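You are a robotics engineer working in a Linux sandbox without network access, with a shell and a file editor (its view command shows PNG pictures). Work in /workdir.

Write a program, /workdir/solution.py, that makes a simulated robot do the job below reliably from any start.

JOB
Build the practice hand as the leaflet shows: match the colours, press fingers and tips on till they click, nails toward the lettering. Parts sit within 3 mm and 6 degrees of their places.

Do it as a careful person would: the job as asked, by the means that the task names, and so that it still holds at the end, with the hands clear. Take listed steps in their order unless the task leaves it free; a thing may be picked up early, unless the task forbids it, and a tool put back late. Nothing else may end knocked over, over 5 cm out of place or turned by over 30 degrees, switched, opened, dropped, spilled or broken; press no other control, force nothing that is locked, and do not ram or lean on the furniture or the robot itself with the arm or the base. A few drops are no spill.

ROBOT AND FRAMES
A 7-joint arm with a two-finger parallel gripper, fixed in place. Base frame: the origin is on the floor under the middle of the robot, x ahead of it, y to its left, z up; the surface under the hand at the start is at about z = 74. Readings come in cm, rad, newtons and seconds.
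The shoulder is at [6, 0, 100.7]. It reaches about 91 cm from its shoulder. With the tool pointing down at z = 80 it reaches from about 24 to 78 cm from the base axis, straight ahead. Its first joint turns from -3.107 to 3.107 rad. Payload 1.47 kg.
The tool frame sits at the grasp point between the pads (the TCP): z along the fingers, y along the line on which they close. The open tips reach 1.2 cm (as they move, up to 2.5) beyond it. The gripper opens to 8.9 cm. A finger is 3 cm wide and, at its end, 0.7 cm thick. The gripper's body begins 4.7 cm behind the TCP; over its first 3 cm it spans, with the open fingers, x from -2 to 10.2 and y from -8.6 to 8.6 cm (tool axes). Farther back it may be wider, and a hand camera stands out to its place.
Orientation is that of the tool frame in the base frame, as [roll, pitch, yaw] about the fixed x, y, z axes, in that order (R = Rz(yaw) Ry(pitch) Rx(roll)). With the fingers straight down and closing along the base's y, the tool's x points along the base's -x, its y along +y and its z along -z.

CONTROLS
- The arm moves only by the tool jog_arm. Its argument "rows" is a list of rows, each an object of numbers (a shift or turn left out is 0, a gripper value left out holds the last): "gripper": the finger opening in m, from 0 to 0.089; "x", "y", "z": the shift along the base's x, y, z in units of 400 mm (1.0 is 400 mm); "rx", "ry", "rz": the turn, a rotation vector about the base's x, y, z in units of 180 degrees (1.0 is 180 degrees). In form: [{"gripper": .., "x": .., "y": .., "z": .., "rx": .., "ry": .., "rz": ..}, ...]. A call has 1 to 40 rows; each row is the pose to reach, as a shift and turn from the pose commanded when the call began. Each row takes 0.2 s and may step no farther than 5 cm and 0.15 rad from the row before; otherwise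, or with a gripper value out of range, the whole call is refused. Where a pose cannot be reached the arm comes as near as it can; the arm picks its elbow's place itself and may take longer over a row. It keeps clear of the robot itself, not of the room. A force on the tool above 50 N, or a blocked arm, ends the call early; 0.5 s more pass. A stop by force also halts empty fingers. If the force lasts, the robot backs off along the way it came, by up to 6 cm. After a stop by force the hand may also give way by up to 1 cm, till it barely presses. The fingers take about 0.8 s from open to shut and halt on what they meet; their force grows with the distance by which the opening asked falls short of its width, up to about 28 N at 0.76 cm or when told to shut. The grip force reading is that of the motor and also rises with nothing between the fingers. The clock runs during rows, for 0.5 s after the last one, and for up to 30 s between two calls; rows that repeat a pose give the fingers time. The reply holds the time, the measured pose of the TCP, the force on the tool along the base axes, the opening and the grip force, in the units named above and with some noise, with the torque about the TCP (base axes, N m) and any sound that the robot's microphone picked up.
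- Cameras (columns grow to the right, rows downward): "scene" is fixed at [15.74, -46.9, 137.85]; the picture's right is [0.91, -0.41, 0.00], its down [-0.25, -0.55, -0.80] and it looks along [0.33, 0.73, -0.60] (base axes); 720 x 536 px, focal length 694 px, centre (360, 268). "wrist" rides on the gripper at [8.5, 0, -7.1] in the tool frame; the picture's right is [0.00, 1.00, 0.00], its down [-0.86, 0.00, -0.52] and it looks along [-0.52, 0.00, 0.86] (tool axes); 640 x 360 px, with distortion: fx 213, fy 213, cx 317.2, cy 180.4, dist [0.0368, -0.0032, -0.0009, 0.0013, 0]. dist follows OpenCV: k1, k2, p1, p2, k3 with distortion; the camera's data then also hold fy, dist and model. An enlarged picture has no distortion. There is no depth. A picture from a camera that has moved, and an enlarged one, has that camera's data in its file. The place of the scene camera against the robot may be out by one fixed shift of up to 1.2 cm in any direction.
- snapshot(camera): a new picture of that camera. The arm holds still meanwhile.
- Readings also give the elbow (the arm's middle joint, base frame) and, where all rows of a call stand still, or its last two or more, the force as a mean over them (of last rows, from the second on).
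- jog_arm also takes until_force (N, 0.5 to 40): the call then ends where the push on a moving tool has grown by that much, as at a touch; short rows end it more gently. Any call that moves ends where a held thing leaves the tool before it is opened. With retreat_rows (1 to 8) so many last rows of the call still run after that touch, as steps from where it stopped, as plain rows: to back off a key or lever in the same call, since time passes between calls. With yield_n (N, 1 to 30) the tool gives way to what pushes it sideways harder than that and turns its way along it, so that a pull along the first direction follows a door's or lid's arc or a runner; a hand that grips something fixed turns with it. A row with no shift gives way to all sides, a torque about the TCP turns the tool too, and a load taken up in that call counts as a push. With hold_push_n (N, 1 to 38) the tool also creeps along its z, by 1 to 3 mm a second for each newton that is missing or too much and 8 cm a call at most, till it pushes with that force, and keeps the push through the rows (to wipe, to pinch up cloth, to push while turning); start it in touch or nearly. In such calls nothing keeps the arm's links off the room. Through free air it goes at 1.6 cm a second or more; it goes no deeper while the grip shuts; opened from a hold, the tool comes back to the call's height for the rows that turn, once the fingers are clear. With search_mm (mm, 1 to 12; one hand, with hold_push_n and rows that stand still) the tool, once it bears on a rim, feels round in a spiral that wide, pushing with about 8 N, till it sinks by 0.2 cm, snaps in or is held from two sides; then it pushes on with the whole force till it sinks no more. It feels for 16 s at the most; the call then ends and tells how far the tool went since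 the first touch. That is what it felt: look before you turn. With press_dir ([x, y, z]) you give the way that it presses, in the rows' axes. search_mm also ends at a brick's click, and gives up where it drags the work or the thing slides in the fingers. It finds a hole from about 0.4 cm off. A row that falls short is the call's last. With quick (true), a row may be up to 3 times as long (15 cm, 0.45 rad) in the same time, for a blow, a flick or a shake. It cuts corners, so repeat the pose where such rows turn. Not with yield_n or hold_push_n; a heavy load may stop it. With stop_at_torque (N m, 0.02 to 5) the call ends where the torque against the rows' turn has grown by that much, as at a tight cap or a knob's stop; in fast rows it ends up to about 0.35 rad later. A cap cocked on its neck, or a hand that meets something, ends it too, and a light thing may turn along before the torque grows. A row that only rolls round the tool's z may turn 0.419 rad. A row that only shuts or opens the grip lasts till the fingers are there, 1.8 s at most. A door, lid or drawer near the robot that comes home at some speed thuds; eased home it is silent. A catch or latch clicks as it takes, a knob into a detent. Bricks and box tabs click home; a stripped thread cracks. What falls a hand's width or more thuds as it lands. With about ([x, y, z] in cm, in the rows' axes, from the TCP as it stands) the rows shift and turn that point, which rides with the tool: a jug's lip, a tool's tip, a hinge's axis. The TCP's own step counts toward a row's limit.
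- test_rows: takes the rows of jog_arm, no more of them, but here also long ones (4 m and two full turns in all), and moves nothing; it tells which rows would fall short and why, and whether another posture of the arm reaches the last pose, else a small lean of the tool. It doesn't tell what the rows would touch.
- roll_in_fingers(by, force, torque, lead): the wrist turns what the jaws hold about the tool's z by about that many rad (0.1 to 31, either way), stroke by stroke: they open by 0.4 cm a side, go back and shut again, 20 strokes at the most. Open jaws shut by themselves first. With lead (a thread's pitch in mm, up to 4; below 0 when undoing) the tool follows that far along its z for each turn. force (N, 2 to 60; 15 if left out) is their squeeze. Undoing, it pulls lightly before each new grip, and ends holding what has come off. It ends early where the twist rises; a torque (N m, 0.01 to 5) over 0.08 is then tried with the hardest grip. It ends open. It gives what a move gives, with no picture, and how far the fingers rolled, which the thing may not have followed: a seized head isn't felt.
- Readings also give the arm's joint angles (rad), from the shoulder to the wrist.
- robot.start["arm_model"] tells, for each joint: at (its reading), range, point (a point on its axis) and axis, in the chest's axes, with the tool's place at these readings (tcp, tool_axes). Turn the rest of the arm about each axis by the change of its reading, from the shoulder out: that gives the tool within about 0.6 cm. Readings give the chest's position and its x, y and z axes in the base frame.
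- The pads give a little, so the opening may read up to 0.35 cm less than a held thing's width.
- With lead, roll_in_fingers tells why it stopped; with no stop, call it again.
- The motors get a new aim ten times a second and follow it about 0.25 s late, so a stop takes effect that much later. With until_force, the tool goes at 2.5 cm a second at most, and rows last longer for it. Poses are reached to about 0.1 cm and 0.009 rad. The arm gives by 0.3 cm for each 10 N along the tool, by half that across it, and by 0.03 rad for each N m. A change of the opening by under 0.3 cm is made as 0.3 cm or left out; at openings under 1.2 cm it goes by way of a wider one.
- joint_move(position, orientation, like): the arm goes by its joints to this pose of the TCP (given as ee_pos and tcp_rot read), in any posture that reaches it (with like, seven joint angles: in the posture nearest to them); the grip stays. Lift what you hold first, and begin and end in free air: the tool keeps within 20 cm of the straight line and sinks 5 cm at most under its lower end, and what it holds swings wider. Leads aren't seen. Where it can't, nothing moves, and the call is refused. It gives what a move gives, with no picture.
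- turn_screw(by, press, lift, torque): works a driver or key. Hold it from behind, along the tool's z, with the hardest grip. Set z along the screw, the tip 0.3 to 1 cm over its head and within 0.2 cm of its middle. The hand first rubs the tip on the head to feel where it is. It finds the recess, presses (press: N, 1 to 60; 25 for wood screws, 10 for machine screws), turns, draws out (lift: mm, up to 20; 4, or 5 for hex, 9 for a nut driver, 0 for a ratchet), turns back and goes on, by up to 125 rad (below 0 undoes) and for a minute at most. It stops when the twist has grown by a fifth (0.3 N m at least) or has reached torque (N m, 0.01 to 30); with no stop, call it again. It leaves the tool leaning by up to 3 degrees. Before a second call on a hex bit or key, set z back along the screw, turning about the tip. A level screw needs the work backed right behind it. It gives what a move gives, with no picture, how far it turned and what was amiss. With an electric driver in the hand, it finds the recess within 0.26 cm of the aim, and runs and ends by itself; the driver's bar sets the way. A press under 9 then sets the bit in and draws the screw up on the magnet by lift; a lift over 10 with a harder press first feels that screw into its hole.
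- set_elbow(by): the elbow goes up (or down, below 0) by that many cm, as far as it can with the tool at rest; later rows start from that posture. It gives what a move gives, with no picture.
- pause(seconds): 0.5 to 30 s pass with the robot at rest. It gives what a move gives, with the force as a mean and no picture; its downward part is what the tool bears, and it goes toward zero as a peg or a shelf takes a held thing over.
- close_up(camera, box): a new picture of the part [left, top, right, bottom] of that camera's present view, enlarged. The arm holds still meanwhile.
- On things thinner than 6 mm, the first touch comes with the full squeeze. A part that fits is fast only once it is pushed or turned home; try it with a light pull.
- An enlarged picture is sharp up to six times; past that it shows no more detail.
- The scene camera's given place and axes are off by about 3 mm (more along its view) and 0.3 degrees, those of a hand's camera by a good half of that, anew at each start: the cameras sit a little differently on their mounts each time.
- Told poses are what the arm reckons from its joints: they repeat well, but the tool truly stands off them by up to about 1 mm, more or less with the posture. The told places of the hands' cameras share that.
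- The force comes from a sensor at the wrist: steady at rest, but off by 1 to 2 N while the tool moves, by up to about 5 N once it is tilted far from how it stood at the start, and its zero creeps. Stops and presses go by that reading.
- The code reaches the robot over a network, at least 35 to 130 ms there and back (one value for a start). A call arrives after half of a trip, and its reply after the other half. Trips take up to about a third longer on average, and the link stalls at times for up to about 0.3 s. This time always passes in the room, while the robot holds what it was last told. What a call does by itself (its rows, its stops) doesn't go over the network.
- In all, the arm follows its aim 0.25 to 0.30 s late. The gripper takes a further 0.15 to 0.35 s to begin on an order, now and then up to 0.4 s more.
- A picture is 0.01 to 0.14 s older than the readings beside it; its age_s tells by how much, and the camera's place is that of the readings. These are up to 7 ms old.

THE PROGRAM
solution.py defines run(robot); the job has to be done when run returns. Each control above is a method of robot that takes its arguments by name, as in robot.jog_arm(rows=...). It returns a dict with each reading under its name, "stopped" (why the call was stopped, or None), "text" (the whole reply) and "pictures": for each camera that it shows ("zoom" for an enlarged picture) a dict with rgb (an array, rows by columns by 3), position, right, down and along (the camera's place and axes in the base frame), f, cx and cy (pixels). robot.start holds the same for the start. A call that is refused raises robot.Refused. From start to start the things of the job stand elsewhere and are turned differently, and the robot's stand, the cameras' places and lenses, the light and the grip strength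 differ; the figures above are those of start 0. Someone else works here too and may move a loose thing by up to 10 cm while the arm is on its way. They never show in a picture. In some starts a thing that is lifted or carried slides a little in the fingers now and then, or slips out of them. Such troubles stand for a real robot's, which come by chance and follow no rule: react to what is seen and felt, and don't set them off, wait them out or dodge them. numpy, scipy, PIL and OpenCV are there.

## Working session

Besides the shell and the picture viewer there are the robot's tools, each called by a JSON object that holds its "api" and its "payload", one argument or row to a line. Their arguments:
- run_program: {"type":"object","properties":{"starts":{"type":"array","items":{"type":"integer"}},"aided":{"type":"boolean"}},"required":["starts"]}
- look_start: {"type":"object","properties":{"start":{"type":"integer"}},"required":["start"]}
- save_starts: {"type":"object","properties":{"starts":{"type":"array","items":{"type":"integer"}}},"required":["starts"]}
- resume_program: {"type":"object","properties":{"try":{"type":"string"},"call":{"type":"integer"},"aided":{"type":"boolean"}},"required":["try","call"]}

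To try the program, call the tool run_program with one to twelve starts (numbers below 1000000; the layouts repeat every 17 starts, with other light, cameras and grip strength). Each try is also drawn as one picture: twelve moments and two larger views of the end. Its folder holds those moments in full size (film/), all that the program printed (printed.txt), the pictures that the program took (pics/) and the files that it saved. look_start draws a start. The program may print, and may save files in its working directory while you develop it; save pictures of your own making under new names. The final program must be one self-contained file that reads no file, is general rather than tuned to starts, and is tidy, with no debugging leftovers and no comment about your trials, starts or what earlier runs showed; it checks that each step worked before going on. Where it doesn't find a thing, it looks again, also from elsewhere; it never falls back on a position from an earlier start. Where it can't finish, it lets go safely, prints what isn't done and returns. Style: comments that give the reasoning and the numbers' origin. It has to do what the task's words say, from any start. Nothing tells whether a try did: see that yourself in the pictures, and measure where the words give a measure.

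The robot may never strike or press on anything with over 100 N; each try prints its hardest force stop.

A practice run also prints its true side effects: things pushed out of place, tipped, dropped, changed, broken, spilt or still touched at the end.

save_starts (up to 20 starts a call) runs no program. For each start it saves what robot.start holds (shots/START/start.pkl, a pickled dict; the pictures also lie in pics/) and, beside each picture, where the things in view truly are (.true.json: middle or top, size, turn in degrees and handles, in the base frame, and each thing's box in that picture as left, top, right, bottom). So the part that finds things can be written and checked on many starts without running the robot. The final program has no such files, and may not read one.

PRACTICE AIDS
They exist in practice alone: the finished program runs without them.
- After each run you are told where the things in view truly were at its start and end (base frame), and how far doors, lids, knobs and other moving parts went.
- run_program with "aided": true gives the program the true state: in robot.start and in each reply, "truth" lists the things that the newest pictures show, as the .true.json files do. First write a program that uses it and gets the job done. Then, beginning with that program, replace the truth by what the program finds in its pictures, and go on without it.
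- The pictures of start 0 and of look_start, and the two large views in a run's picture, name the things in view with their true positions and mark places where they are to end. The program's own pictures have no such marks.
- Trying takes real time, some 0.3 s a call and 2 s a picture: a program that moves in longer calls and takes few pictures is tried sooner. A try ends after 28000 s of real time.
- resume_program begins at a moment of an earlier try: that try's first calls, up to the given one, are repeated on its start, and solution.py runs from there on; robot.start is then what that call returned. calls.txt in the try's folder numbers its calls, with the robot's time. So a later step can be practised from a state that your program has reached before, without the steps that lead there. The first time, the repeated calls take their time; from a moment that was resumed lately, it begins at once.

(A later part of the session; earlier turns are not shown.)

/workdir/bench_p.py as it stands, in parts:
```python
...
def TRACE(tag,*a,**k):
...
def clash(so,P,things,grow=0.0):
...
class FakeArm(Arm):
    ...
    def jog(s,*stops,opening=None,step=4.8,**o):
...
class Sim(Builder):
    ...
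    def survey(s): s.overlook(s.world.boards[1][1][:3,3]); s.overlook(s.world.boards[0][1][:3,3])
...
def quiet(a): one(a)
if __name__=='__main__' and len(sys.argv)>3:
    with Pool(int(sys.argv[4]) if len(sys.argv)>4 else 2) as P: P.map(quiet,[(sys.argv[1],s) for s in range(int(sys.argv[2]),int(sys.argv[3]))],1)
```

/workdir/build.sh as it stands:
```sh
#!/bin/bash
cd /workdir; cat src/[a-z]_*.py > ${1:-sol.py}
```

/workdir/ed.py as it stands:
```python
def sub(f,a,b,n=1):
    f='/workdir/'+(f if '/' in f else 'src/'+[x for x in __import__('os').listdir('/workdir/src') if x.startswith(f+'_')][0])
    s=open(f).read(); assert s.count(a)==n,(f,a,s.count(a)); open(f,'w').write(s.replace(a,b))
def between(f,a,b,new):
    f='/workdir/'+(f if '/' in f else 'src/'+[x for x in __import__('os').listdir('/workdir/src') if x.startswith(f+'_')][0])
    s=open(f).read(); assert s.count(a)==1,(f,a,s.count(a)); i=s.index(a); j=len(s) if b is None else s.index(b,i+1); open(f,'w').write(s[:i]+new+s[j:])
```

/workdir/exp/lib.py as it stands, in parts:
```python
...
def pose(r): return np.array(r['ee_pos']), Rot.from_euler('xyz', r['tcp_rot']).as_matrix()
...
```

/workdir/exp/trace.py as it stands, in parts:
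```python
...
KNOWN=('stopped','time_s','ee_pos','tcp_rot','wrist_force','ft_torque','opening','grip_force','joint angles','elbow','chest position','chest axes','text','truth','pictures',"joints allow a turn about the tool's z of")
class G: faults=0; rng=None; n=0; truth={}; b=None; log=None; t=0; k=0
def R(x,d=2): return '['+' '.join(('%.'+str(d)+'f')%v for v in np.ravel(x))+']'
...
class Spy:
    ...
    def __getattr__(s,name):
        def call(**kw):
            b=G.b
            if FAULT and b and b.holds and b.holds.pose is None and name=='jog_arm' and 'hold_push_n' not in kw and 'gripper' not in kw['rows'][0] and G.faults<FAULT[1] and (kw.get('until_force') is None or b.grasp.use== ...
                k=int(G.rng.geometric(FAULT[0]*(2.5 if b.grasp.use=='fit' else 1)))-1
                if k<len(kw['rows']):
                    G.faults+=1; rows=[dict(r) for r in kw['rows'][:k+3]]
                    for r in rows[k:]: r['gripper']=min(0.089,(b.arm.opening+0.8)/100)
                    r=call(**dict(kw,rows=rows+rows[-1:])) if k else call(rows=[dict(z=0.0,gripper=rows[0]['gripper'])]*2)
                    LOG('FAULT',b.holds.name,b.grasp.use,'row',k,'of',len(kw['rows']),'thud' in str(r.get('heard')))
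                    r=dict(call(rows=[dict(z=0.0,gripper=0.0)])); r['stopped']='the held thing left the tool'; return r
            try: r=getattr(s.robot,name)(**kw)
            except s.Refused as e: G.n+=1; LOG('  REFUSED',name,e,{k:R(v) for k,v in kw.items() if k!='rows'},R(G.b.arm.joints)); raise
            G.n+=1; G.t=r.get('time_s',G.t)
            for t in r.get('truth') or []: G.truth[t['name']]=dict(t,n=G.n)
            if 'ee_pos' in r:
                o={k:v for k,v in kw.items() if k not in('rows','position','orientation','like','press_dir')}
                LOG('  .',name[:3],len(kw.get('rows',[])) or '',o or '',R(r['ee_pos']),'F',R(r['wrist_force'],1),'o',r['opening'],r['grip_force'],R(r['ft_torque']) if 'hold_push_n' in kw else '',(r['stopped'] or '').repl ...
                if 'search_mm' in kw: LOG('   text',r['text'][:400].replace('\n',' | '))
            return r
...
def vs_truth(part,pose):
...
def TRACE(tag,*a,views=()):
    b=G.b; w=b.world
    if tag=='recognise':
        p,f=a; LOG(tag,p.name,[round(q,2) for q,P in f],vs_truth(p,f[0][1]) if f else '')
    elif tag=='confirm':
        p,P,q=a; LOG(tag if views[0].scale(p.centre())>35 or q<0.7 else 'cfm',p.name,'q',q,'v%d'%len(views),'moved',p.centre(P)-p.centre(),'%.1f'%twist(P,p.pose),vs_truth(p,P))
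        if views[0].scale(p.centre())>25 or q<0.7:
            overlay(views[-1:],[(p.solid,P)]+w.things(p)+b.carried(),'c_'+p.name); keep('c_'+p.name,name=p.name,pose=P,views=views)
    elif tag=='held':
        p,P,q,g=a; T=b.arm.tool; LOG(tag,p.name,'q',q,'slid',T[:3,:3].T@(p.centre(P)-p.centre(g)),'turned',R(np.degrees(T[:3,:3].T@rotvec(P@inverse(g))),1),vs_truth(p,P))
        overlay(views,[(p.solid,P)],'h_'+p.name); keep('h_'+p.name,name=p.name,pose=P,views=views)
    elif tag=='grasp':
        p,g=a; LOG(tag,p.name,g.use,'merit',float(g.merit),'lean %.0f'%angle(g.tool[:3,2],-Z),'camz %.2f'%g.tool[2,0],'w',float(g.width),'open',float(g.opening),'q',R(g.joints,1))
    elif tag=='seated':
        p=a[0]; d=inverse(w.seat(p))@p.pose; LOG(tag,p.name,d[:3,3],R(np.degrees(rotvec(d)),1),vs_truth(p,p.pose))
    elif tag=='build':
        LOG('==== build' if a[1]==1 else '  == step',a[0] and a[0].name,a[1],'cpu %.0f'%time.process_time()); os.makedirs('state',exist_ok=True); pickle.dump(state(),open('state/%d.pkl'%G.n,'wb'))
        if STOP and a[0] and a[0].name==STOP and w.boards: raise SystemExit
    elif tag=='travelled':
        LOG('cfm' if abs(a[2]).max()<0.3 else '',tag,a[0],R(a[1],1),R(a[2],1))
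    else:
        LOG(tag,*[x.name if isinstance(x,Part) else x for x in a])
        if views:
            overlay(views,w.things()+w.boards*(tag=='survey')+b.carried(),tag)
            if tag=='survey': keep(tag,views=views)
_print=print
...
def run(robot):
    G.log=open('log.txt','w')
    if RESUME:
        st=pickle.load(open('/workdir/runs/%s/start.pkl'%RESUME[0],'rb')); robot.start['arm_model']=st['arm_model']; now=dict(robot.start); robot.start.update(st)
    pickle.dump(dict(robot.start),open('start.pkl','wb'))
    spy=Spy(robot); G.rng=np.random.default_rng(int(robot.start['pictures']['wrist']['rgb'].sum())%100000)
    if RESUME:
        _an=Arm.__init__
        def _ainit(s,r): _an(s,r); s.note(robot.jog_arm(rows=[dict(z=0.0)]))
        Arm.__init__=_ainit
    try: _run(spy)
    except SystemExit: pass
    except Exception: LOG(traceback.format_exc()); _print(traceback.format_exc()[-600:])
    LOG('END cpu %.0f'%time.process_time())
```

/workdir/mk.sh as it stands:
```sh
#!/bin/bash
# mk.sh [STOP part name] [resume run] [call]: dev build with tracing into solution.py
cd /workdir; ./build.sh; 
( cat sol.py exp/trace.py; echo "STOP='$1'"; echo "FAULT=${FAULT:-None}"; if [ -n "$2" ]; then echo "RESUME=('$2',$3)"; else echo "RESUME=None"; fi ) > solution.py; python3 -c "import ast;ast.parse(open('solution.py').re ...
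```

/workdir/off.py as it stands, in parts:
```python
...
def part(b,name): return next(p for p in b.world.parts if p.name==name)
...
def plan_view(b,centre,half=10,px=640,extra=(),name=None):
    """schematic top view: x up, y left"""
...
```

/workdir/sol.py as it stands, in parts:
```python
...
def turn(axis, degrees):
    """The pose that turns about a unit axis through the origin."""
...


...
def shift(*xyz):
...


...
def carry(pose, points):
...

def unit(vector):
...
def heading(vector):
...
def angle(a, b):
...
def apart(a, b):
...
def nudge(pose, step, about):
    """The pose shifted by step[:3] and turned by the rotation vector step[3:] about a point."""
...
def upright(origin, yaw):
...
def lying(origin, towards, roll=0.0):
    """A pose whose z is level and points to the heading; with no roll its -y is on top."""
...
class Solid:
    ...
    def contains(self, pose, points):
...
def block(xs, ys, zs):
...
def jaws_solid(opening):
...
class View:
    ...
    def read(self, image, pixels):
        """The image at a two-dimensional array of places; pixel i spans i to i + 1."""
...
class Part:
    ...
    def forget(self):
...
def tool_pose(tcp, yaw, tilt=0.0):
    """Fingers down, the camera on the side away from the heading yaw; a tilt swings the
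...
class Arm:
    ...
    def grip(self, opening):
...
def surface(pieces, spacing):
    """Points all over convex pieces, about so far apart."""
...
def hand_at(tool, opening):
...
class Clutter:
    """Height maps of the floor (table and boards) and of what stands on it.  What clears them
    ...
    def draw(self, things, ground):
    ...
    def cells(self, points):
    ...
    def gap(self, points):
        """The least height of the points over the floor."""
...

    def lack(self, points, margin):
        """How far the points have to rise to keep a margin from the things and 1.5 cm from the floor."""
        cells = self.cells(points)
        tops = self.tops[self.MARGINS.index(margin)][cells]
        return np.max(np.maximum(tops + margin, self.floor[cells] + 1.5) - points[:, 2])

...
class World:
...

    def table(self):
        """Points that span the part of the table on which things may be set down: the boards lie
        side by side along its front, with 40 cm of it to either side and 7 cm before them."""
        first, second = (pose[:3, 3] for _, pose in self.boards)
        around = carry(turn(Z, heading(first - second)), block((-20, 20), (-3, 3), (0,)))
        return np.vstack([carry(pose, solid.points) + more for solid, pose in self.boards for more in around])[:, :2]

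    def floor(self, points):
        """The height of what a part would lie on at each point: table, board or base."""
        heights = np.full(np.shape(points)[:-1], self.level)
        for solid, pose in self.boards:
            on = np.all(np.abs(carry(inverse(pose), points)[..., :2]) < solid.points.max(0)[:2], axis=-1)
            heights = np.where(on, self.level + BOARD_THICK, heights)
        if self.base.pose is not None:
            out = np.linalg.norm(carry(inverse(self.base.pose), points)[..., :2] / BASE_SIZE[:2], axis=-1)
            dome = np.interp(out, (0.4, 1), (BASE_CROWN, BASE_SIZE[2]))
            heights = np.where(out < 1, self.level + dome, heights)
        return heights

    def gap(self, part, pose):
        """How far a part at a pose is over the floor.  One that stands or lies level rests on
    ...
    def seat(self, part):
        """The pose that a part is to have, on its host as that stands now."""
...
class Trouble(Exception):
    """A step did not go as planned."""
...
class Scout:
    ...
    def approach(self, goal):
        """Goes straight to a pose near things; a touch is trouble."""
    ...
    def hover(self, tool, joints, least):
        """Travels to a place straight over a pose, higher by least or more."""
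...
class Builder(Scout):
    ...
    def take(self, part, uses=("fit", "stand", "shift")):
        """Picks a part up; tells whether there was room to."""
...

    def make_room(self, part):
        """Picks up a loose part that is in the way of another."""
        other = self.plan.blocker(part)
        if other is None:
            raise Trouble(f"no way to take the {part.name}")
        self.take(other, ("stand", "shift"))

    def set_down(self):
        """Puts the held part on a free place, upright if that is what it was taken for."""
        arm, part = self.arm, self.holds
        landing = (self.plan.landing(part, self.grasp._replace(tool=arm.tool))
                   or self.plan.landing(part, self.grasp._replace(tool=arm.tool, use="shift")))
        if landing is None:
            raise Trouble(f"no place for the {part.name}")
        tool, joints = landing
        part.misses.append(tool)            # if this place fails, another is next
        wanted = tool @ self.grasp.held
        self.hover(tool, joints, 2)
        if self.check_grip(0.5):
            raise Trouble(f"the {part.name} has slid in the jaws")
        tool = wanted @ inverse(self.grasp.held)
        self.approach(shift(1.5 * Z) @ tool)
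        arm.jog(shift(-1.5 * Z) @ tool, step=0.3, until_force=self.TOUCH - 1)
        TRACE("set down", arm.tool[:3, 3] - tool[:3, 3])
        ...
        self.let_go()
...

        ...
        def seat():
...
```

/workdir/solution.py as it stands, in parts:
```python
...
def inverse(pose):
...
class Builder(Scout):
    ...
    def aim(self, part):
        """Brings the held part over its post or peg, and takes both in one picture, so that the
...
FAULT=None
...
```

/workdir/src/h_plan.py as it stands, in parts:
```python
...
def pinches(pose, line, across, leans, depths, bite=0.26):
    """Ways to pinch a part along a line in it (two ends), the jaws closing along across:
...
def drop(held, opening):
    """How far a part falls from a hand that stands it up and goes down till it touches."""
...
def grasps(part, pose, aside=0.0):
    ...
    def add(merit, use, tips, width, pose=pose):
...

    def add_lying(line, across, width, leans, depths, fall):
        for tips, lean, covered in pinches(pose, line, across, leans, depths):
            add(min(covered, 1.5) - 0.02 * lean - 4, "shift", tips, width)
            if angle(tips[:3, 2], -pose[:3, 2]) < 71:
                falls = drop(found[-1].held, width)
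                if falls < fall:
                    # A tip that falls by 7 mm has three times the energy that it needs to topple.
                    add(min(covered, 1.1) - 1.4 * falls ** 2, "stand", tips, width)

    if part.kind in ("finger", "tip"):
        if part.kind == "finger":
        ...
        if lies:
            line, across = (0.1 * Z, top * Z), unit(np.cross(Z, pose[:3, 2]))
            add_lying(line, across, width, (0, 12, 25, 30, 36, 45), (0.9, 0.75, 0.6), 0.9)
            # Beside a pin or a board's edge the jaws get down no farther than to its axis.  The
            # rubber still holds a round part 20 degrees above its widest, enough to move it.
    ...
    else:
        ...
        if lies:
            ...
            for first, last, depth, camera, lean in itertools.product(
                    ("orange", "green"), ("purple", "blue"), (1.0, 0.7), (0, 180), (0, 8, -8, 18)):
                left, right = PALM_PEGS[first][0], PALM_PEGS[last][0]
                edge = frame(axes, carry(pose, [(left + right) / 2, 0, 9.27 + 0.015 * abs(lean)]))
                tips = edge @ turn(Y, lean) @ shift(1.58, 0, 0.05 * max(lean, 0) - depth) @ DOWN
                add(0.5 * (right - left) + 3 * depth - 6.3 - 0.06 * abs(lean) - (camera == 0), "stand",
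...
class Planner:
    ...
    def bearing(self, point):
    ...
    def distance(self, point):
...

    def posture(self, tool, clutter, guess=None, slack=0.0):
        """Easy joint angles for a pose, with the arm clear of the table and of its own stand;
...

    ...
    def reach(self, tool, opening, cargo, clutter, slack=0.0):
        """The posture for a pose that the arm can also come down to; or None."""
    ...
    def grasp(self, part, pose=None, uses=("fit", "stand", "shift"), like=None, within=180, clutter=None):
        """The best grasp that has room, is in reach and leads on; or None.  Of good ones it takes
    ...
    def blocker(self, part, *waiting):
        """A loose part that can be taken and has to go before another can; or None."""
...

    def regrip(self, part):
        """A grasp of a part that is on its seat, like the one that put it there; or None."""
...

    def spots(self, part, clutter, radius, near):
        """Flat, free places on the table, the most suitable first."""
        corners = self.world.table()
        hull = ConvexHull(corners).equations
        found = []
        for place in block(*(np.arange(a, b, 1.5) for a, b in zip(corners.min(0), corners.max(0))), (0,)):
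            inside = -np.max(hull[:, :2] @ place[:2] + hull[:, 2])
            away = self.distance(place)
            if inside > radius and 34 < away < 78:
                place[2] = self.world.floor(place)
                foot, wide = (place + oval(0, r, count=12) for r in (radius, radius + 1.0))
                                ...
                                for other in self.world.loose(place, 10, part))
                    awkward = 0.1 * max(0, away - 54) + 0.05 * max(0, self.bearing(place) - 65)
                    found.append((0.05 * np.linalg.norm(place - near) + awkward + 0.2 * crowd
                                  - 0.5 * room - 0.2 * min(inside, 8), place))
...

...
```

```bash
cd /workdir; cat > /tmp/e.py <<'E'
from ed import *
sub('h','''("purple", "blue"), (1.0, 0.7), (0, 180), (0, 8, -8, 18)):''','''("purple", "blue"), (1.0, 0.8, 0.6), (0, 180), (0, 8, -8)):''')
sub('h','''shift(1.58, 0, 0.05 * max(lean, 0) - depth)''','''shift(1.58, 0, -depth)''')
sub('h','''    def add_lying(line, across, width, leans, depths, fall):
        for tips, lean, covered in pinches(pose, line, across, leans, depths):
            add(min(covered, 1.5) - 0.02 * lean - 4, "shift", tips, width)
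            if angle(tips[:3, 2], -pose[:3, 2]) < 71:
                falls = drop(found[-1].held, width)
                if falls < fall:
                    # A tip that falls by 7 mm has three times the energy that it needs to topple.
                    add(min(covered, 1.1) - 1.4 * falls ** 2, "stand", tips, width)

''','')
sub('h','''            add_lying(line, across, width, (0, 12, 25, 30, 36, 45), (0.9, 0.75, 0.6), 0.9)
''','''            for tips, lean, covered in pinches(pose, line, across, (0, 12, 25, 30, 36, 45), (0.9, 0.75, 0.6)):
                add(min(covered, 1.5) - 0.02 * lean - 4, "shift", tips, width)
                falls = drop(found[-1].held, width) if angle(tips[:3, 2], -pose[:3, 2]) < 71 else np.inf
                # A tip that falls by 7 mm has three times the energy that it needs to topple.
                if falls < 0.9:
                    add(min(covered, 1.1) - 1.4 * falls ** 2, "stand", tips, width)
''')
sub('h','''    def regrip(self, part):''','''    def escapes(self, part):
        """Level ways on which a loose part can slide to where there is more room, the best first."""
        world = self.world
        things, body = world.things(part), carry(part.pose, surface(part.solid.corners, 0.5))
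        around = np.vstack([carry(pose, surface(solid.corners, 1.0)) for solid, pose in things])
        around = around[np.linalg.norm((around - part.centre())[:, :2], axis=1) < 25]

        def caught(way):        # it climbs a step of 3 mm
            return sum(solid.contains(pose, body + way + 0.3 * Z).sum() for solid, pose in things + world.boards)

        def merit(way):         # the hand needs 1 cm beside a thing for each 3 cm of that one's height
            points = body[::len(body) // 30 + 1] + way
            room = np.linalg.norm(points[:, None, :2] - around[:, :2], axis=2) - (around[:, 2] - world.level) / 3
            centre = part.centre() + way
            rolls = np.linalg.norm(np.cross(unit(way), part.pose[:3, 2])) * (part.kind in ("finger", "tip"))
            return (np.mean(room.min(1, initial=3)) + min(world.inside(centre), 3) - self.awkward(centre)
                    - 0.1 * np.linalg.norm(way) - rolls)

        ways, most = [], caught(np.zeros(3))
        for towards in range(0, 360, 15):
            line = np.outer(np.arange(1, 8), turn(Z, towards)[:3, 0])
            ways += list(itertools.takewhile(lambda way: caught(way) <= most, line))[1:]
        return sorted(ways, key=merit, reverse=True)

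    def shove(self, part):
        """How the shut jaws can push a part to more room: the tool's first and last pose and the
        posture; or None."""
        clutter, own = self.world.clutter(part), Clutter([(part.solid, part.pose)], [], 0)
        centre, bottom = part.centre(), carry(part.pose, part.solid.points)[:, 2].min()
        for way in self.escapes(part):
            # The jaws' flat backs push best: yaws of 90 degrees.
            for lean, yaw in itertools.product((0, 20, -20, 40, -40, 55), (90, 270, 0, 180)):
                tool = tool_pose((0, 0, 0), heading(way) + yaw, lean)
                points = hand_at(tool, 0)
                tips = points[points[:, 2] < points[:, 2].min() + 0.05].mean(0)
                starts = (shift([*centre[:2], bottom + 0.3] - tips - back * unit(way)) @ tool
                          for back in np.arange(1, part.solid.radius + 5, 0.25))
                start = next((start for start in starts if own.room(hand_at(start, 0)) >= 0.25), None)
                if start is None or any(apart(miss, start) < 1.5 for miss in part.misses):
                    continue
                stroke = way + 0.4 * unit(way)
                points = hand_at(start, 0)
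                rise = max(0, *(clutter.lack(points + share * stroke, 0.25, 0.25) for share in np.linspace(0, 1, 15)))
                if bottom + 0.3 + rise < centre[2] + 0.1:
                    start = shift(rise * Z) @ start
                    joints = self.reach(start, 0, None, clutter)
                    if joints is not None and self.posture(shift(stroke) @ start, clutter, joints) is not None:
                        return start, shift(stroke) @ start, joints

    def regrip(self, part):''')
sub('h','''    def posture(self, tool, clutter, guess=None, slack=0.0):''','''    def awkward(self, point):
        """A cost for a place that is near the robot, far from it or toward the mast."""
        away = self.distance(point)
        return 0.1 * max(0, away - 54) + 0.3 * max(0, 34 - away) + 0.05 * max(0, self.bearing(point) - 65)

    def posture(self, tool, clutter, guess=None, slack=0.0):''')
sub('h','''        corners = self.world.table()
        hull = ConvexHull(corners).equations
        found = []
        for place in block(*(np.arange(a, b, 1.5) for a, b in zip(corners.min(0), corners.max(0))), (0,)):
            inside = -np.max(hull[:, :2] @ place[:2] + hull[:, 2])
            away = self.distance(place)
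            if inside > radius and 34 < away < 78:
''','''        places = block(*[np.arange(-78, 78, 1.5)] * 2, (0,)) + self.chain.shoulder
        found = []
        for place, inside in zip(places, self.world.inside(places)):
            if inside > radius and 34 < self.distance(place) < 78:
''')
sub('h','''                    awkward = 0.1 * max(0, away - 54) + 0.05 * max(0, self.bearing(place) - 65)
                    found.append((0.05 * np.linalg.norm(place - near) + awkward + 0.2 * crowd''','''                    found.append((0.05 * np.linalg.norm(place - near) + self.awkward(place) + 0.2 * crowd''')
between('g','''    def table(self):''','''    def floor(self, points):''','''    def inside(self, points):
        """How far points lie within the part of the table that is safe to use: the boards lie side
        by side along its front, with 40 cm of it to either side and 7 cm before them."""
        first, second = (pose[:3, 3] for _, pose in self.boards)
        around = carry(turn(Z, heading(first - second)), block((-20, 20), (-3, 3), (0,)))
        corners = np.vstack([carry(pose, solid.points) + more for solid, pose in self.boards for more in around])
        edges = ConvexHull(corners[:, :2]).equations
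        return -np.max(points[..., :2] @ edges[:, :2].T + edges[:, 2], axis=-1)

''')
sub('g','''    def lack(self, points, margin):
        """How far the points have to rise to keep a margin from the things and 1.5 cm from the floor."""''','''    def lack(self, points, margin, gap=1.5):
        """How far the points have to rise to keep a margin from the things and a gap over the floor."""''')
sub('g','self.floor[cells] + 1.5)','self.floor[cells] + gap)')
between('j','''    def make_room(self, part):''','''    def set_down(self):''','''    def make_room(self, part):
        """Picks up a loose part that is in the way of another, or else pushes that one clear."""
        other = self.plan.blocker(part)
        if other:
            self.take(other, ("stand", "shift"))
            return
        shove = self.plan.shove(part)
        if shove is None:
            raise Trouble(f"no way to take the {part.name}")
        start, end, joints = shove
        TRACE("shove", part, start[:3, 3], (end - start)[:3, 3], start[:3, 2])
        part.misses.append(start)
        self.arm.grip(0.0)
        self.hover(start, joints, 2)
        self.approach(start)
        self.arm.jog(end, step=0.3, until_force=self.TOUCH + 1)
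        part.pose = shift((self.arm.tool - start)[:3, 3]) @ part.pose
        self.arm.jog(shift(-0.5 * unit((end - start)[:3, 3])) @ self.arm.tool)
        self.rise(self.world.clutter(), 3)
        part.forget()

''')
E
./x /tmp/e.py; ./mk.sh ""; cat > bench_d.py <<'E'
# coverage of dropped parts.  usage: bench_d.py kind first last
exec(open('/workdir/bench_p.py').read().split("if __name__")[0])
from scipy.optimize import linprog
def heights(w,p,low=True):
    c=Clutter([t for t in w.things(p)],w.boards,w.level); 
    th=[(s,P) for s,P in w.things(p) if not (p.kind in('finger','tip') and w.palm.built and any(s is q.solid and q.built for q in w.parts[2:]))]
    H=np.maximum(c.draw(th,0),c.draw(w.boards,w.level)); return lambda pts:H[c.cells(pts)]
def rest(w,p,P,H):
    S=surface(p.solid.corners,0.35); com=p.solid.middle if p.kind!='palm' else np.array([-0.6,0,4.9])
    for k in range(5):
        pts=carry(P,S); c=carry(P,com); d=pts-c
        ax=[X,Y] if p.kind in('palm','ring') else [unit(np.cross(Z,P[:3,2]))]
        A=np.column_stack([np.ones(len(d))]+[np.cross(a,d)[:,2] for a in ax])
        r=linprog([1]+[0]*len(ax),-A,pts[:,2]-H(pts),bounds=[(None,None)]+[(-0.15,0.15)]*len(ax)).x
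        P=nudge(P,np.append(r[0]*Z,sum(a*x for a,x in zip(ax,r[1:]))),c)
    pts=carry(P,S); return shift((H(pts)-pts[:,2]).max()*Z)@P
def sample(kind,seed):
    b=Sim('real',seed); w=b.world; rng=np.random.default_rng(seed+1000)
    b.survey()
    p=dict(palm=w.palm,ring=w.ring).get(kind) or w.parts[3+rng.integers(10)]
    src=p.centre()
    for q in w.parts[1:w.parts.index(p)]: q.pose=w.seat(q); q.built=q.home=q.right=True
    p.pose=None; H=heights(w,p)
    while True:
        t=rng.uniform(0,1) if kind in('palm','ring') else rng.uniform(0.6,1)
        at=src+(w.base.centre()-src)*t+np.append(rng.normal(0,5 if kind=='palm' else 3.5,2),0); at[2]=76
        if w.inside(at)<0: continue
        P=upright(at,rng.uniform(0,360)) if kind=='ring' else lying(at,rng.uniform(0,360),rng.choice([0,180]) if kind=='palm' else rng.choice([103,-103,125,-125]))
        P=shift((at-p.centre(P))*[1,1,0])@P
        P=rest(w,p,P,H)
        if kind=='small':
            if rng.random()<0.6:
                d=unit(np.cross(Z,P[:3,2]))*rng.choice([-0.2,0.2]); S=surface(p.solid.corners,0.35)
                for k in range(rng.integers(60)):
                    pts=carry(P,S)+d
                    if (H(pts)-pts[:,2]).max()>0.1 or any(s.contains(T,pts).any() for s,T in w.things(p,w.base)[3:]): break
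                    P=shift(d)@P
                P=rest(w,p,P,H)
            pts=carry(P,p.solid.points)
            if (pts[:,2]-w.floor(pts)).min()>0.1 or abs(P[2,2])>0.4 or clash(p.solid,shift(0.05*Z)@P,w.things(p)) or w.inside(p.centre(P))<-3: continue
        elif (abs(P[2,1]) if kind=='palm' else P[2,2])<0.87 or p.centre(P)[2]>(78 if kind=='palm' else 77.2): continue
        p.pose=P; return b,p,H
def case(a):
    b,p,H=sample(*a); w=b.world; t=time.process_time(); seq=[]; ims=[]
    for k in range(5):
        g=b.plan.grasp(p)
        if g: seq.append(g.use+'%.1f'%g.width); break
        o=b.plan.blocker(p)
        if o: seq.append('blk'); o.pose=None; H=heights(w,p); p.pose=rest(w,p,p.pose,H); continue
        s=b.plan.shove(p); ims.append(plan_view(b,p.centre(),12,260,extra=[(jaws_solid(0),s[0]),(jaws_solid(0),s[1])] if s else []))
        if not s: seq.append('NONE'); break
        p.misses.append(s[0]); d=(s[1]-s[0])[:3,3]; seq.append('push%.0f/%.0f'%(np.linalg.norm(d),angle(s[0][:3,2],-Z))); p.pose=rest(w,p,shift(d-0.4*unit(d))@p.pose,H)
    else: seq.append('NONE')
    return a,p.name,seq,ims,time.process_time()-t
if __name__=='__main__' and len(sys.argv)>3:
    with Pool(2) as P: res=P.map(case,[(sys.argv[1],s) for s in range(int(sys.argv[2]),int(sys.argv[3]))],1)
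    _print(Counter(' '.join(x[:4] for x in r[2]) for r in res).most_common())
    ims=[]
    for a,name,seq,im,t in sorted(res,key=lambda r:'NONE' not in r[2]):
        if im:
            if 'NONE' in seq or len(im)>1: _print(a[1],name,seq,'%.0fs'%t)
            for i in im[:3]: cv2.putText(i,'%d %s'%(a[1],seq[-1]),(3,14),0,0.5,(255,255,255),1); ims.append(i)
    while len(ims)%6 or not ims: ims.append(np.zeros((260,260,3),np.uint8))
    cv2.imwrite('/workdir/view/a.png',np.vstack([np.hstack(ims[i:i+6]) for i in range(0,min(len(ims),24),6)]))
E
time python3 bench_d.py palm 0 68
```

```text
[('stan', 38), ('push push push push push NONE', 10), ('push stan', 9), ('push push push stan', 6), ('push push stan', 3), ('blk push stan', 1), ('NONE', 1)]
1 palm ['push2/0', 'push2/20', 'push2/20', 'push2/20', 'push2/20', 'NONE'] 27s
4 palm ['push2/55', 'push2/40', 'push2/40', 'push2/40', 'push2/40', 'NONE'] 45s
8 palm ['push2/40', 'push2/40', 'push2/40', 'push2/40', 'push2/40', 'NONE'] 36s
21 palm ['push2/40', 'push2/40', 'push2/55', 'push2/55', 'push2/40', 'NONE'] 33s
22 palm ['push2/40', 'push2/40', 'push2/40', 'push2/40', 'push2/55', 'NONE'] 37s
23 palm ['push2/40', 'push2/20', 'push2/20', 'push2/55', 'push2/55', 'NONE'] 18s
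29 palm ['push7/0', 'push2/0', 'push2/0', 'push3/0', 'push2/20', 'NONE'] 25s
35 palm ['push2/40', 'push2/20', 'push2/40', 'push2/20', 'push2/20', 'NONE'] 31s
41 palm ['push7/20', 'push4/20', 'push2/0', 'push2/0', 'push2/0', 'NONE'] 20s
54 palm ['NONE'] 25s
65 palm ['push2/0', 'push2/0', 'push2/0', 'push2/0', 'push2/0', 'NONE'] 17s
6 palm ['push4/40', 'push7/20', 'stand7.4'] 12s
9 palm ['push3/40', 'push5/40', 'push2/20', 'stand7.4'] 20s
16 palm ['push6/55', 'push2/40', 'push2/40', 'stand7.4'] 16s
17 palm ['push6/0', 'push2/0', 'stand7.4'] 11s
18 palm ['push2/0', 'push2/20', 'push2/20', 'stand7.4'] 12s
24 palm ['push3/40', 'push4/40', 'stand7.4'] 9s
38 palm ['push2/40', 'push2/40', 'push7/20', 'stand7.4'] 22s
46 palm ['push6/55', 'push2/20', 'push2/20', 'stand7.4'] 19s
50 palm ['push2/20', 'push2/20', 'push2/20', 'stand7.4'] 16s
real	4m28.946s
user	8m52.177s
sys	0m1.580s
```

View /workdir/view/a.png

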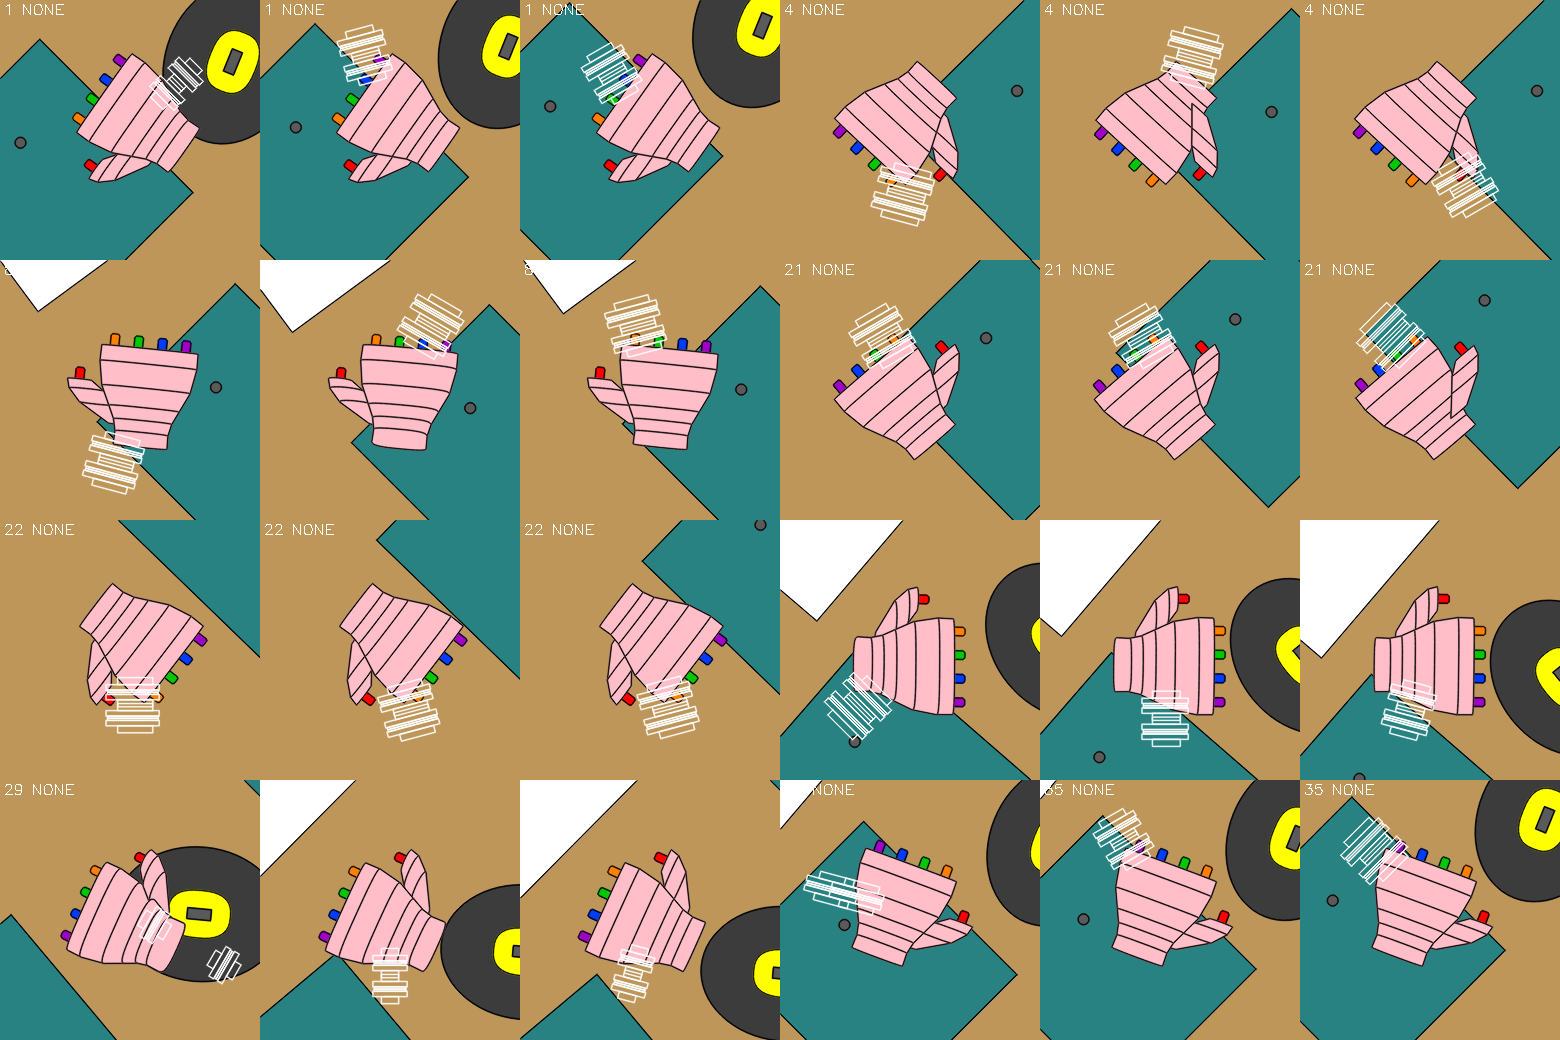

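```bash
cd /workdir; cat > /tmp/e.py <<'E'
from ed import *
sub('h','''            return (np.mean(room.min(1, initial=3)) + min(world.inside(centre), 3) - self.awkward(centre)
                    - 0.1 * np.linalg.norm(way) - rolls)''','''            return (np.mean(room.min(1, initial=3)) + min(world.inside(centre), 3) - 3 * self.awkward(centre)
                    - 0.05 * np.linalg.norm(way) - rolls)''')
sub('h','''            line = np.outer(np.arange(1, 8), turn(Z, towards)[:3, 0])
            ways += list(itertools.takewhile(lambda way: caught(way) <= most, line))[1:]''','''            line = np.outer(np.arange(1, 11), turn(Z, towards)[:3, 0])
            ways += list(itertools.takewhile(lambda way: caught(way) <= most, line))[1::2]''')
E
./x /tmp/e.py; ./mk.sh ""; time python3 bench_d.py palm 0 68
```

```text
[('stan', 38), ('push stan', 14), ('push push push push push NONE', 7), ('push push stan', 4), ('push push push stan', 1), ('push push push push stan', 1), ('push push blk stan', 1), ('blk push stan', 1), ('NONE', 1)]
4 palm ['push4/55', 'push2/40', 'push2/55', 'push2/55', 'push2/20', 'NONE'] 49s
8 palm ['push2/40', 'push2/40', 'push2/40', 'push6/40', 'push2/55', 'NONE'] 47s
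21 palm ['push10/40', 'push4/40', 'push10/55', 'push4/20', 'push10/20', 'NONE'] 33s
22 palm ['push2/40', 'push2/40', 'push2/40', 'push2/40', 'push2/55', 'NONE'] 50s
23 palm ['push4/20', 'push2/20', 'push2/20', 'push2/40', 'push2/20', 'NONE'] 17s
41 palm ['push10/20', 'push2/0', 'push2/40', 'push2/20', 'push2/0', 'NONE'] 22s
54 palm ['NONE'] 23s
59 palm ['push10/20', 'push4/55', 'push2/0', 'push2/20', 'push2/0', 'NONE'] 17s
9 palm ['push10/55', 'push10/20', 'stand7.4'] 12s
13 palm ['push2/0', 'push2/0', 'push10/0', 'stand7.4'] 19s
17 palm ['push6/0', 'push2/0', 'stand7.4'] 14s
19 palm ['push2/0', 'push10/0', 'push2/0', 'push2/0', 'stand7.4'] 16s
29 palm ['push10/0', 'push8/20', 'blk', 'stand7.4'] 13s
35 palm ['push10/20', 'push10/20', 'stand7.4'] 12s
66 palm ['push10/40', 'push10/0', 'stand7.4'] 7s
real	4m5.675s
user	8m4.265s
sys	0m1.668s
```

View /workdir/view/a.png

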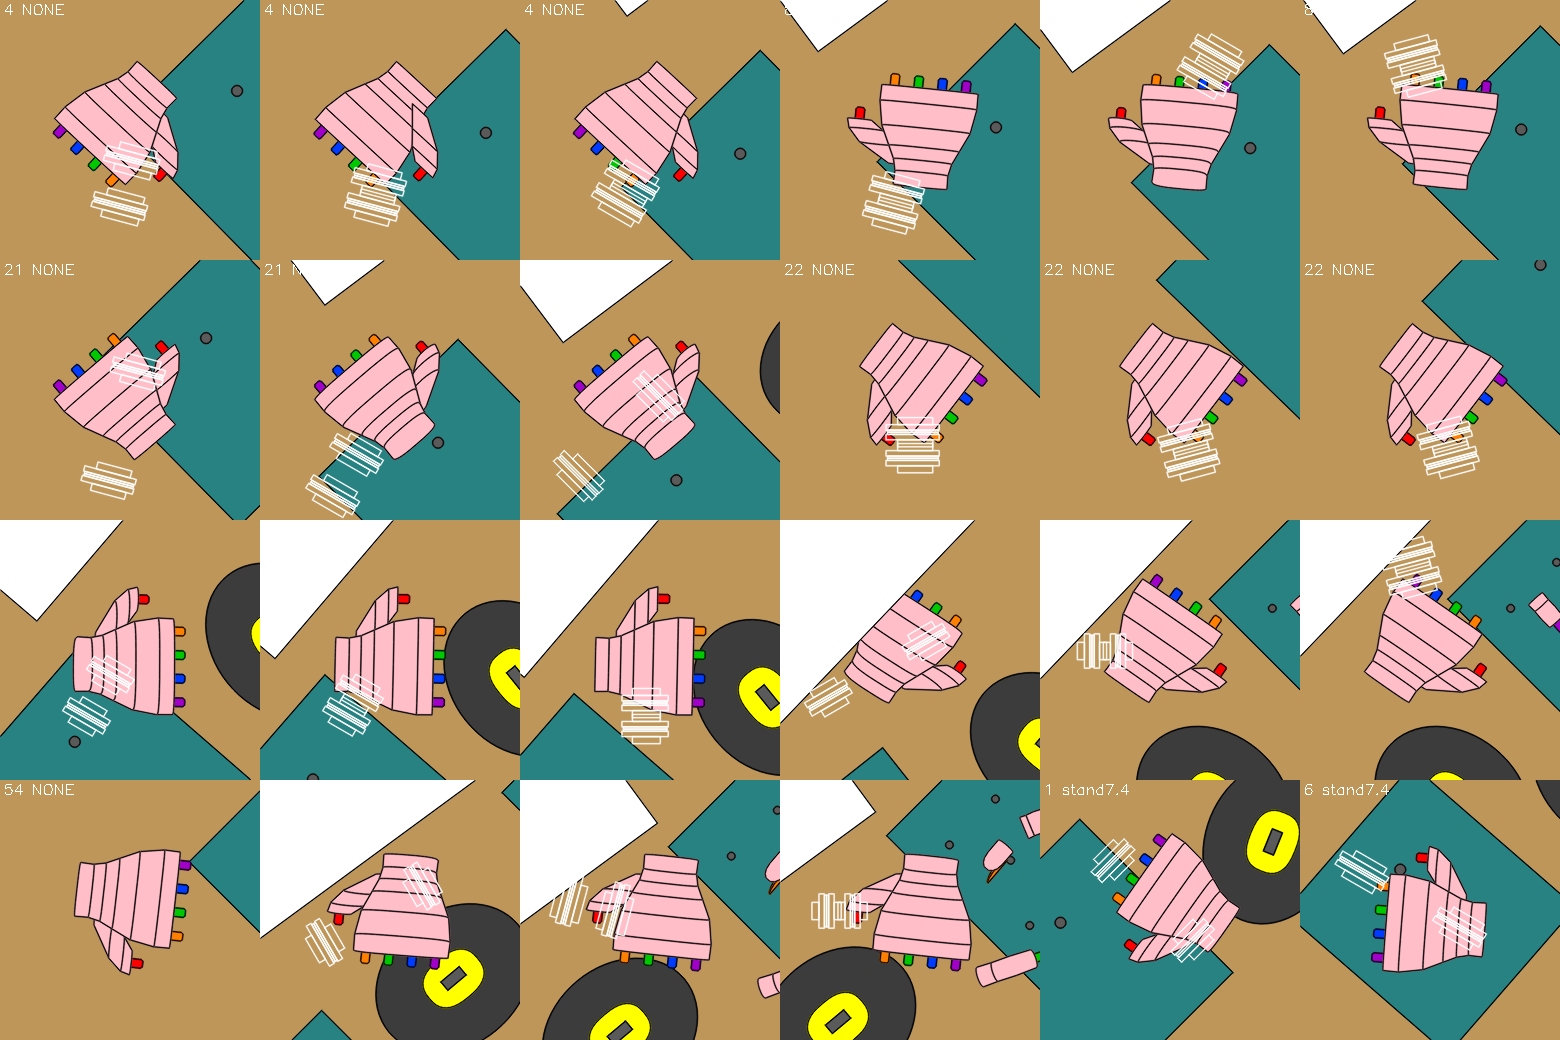

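```bash
cd /workdir; cat > /tmp/e.py <<'E'
from ed import *
sub('h','''        return sorted(ways, key=merit, reverse=True)
''','''        ways.sort(key=merit, reverse=True)
        return sorted(ways[:40], key=lambda way: not frees(way)) + ways[40:]
''')
sub('h','''        ways, most = [], caught(np.zeros(3))
''','''        def frees(way):
            pose = shift(way) @ part.pose
            return self.grasp(part, shift(-world.gap(part, pose) * Z) @ pose, clutter=clutter)

        ways, most = [], caught(np.zeros(3))
''')
sub('h','def escapes(self, part):','def escapes(self, part, clutter):')
sub('h','in self.escapes(part):','in self.escapes(part, clutter):')
E
./x /tmp/e.py; ./mk.sh ""; time python3 bench_d.py small 0 102
```

```text
[('shif', 58), ('stan', 29), ('NONE', 8), ('push shif', 3), ('push push push push stan', 1), ('push NONE', 1), ('push push shif', 1), ('push stan', 1)]
13 red tip ['NONE'] 32s
18 blue tip ['NONE'] 28s
20 blue tip ['push2/40', 'NONE'] 90s
31 blue tip ['NONE'] 46s
64 blue tip ['NONE'] 59s
72 green tip ['NONE'] 26s
75 blue tip ['NONE'] 27s
82 purple finger ['NONE'] 44s
86 green tip ['NONE'] 34s
6 purple finger ['push2/20', 'push4/55', 'push2/55', 'push10/40', 'stand1.7'] 178s
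93 blue tip ['push2/40', 'push2/40', 'shift1.9'] 52s
real	8m10.867s
user	15m30.237s
sys	0m1.134s
```

View /workdir/view/a.png

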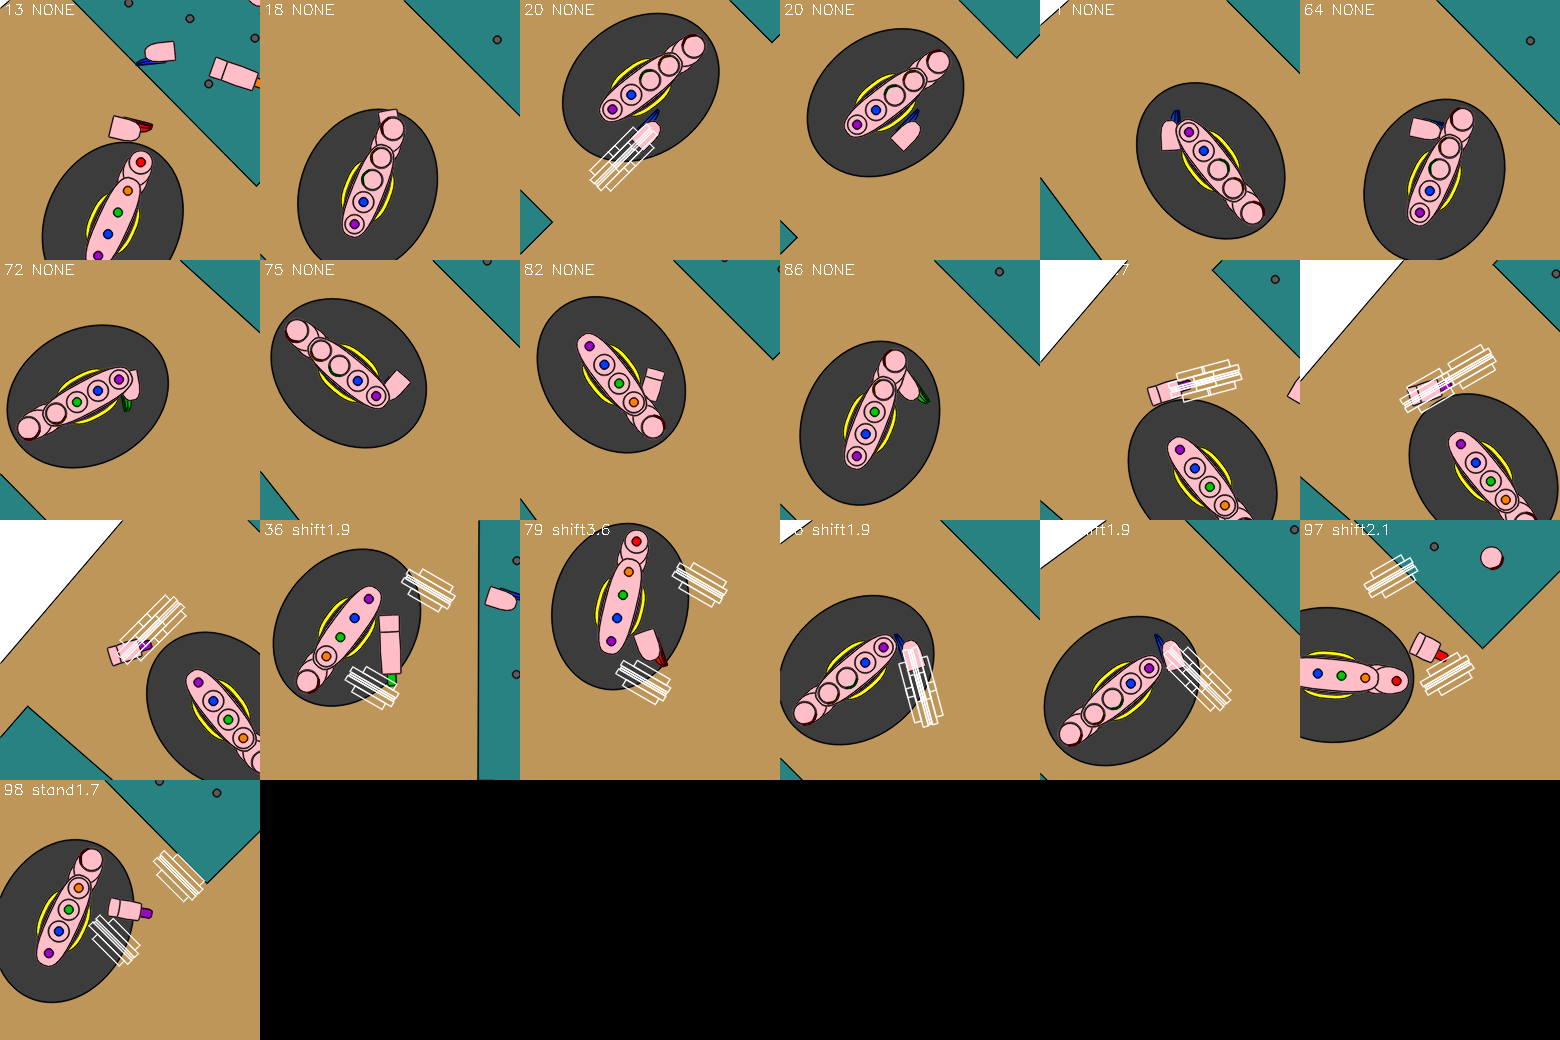

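```bash
cd /workdir; cat > /tmp/e.py <<'E'
from ed import *
sub('./exp/trace.py','''                k=int(G.rng.geometric(FAULT[0]*(2.5 if b.grasp.use=='fit' else 1)))-1
''','''                k=int(G.rng.geometric(FAULT[0]*(2.5 if b.grasp.use=='fit' else 1)))-1
                if len(FAULT)>2:
                    c=[b.holds.centre(b.arm.aim@b.grasp.held)+40*np.array([r.get(a,0) for a in 'xyz']) for r in kw['rows']]
                    ok=[i for i,x in enumerate(c) if FAULT[2](b.holds,b.grasp.use,np.linalg.norm((x-b.world.base.centre())[:2]),G.per[b.holds.name]) and G.rng.random()<FAULT[0]]
                    k=ok[0] if ok else 999
''')
sub('./exp/trace.py','G.faults+=1;','G.faults+=1; G.per[b.holds.name]+=1;')
sub('./exp/trace.py','class G: faults=0;','class G: faults=0; per=Counter();')
sub('./exp/trace.py',"""'thud' in str(r.get('heard')))""","""'thud' in str(r.get('heard')),R(carry(inverse(b.world.base.pose),b.holds.centre(shift(np.array(r['ee_pos'])-b.arm.tool[:3,3])@b.arm.tool@b.grasp.held)),1))""")
sub('./exp/trace.py',"""vs_truth(p,f[0][1]) if f else '')""","""vs_truth(p,f[0][1]) if f else '','at',R(carry(inverse(w.base.pose),p.centre(f[0][1])),1) if f and w.base.pose is not None else '')""")
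sub('./exp/trace.py',"""    G.log=open('log.txt','w')
""","""    G.log=open('log.txt','w'); G.per=Counter(); G.faults=0
""")
E
./x /tmp/e.py; FAULT="(0.2,40,lambda p,use,d,n: p.kind in ('finger','tip') and use=='fit' and d<9 and n<2)" ./mk.sh ""; tail -3 solution.py
```

```text
STOP=''
FAULT=(0.2,40,lambda p,use,d,n: p.kind in ('finger','tip') and use=='fit' and d<9 and n<2)
RESUME=None
```

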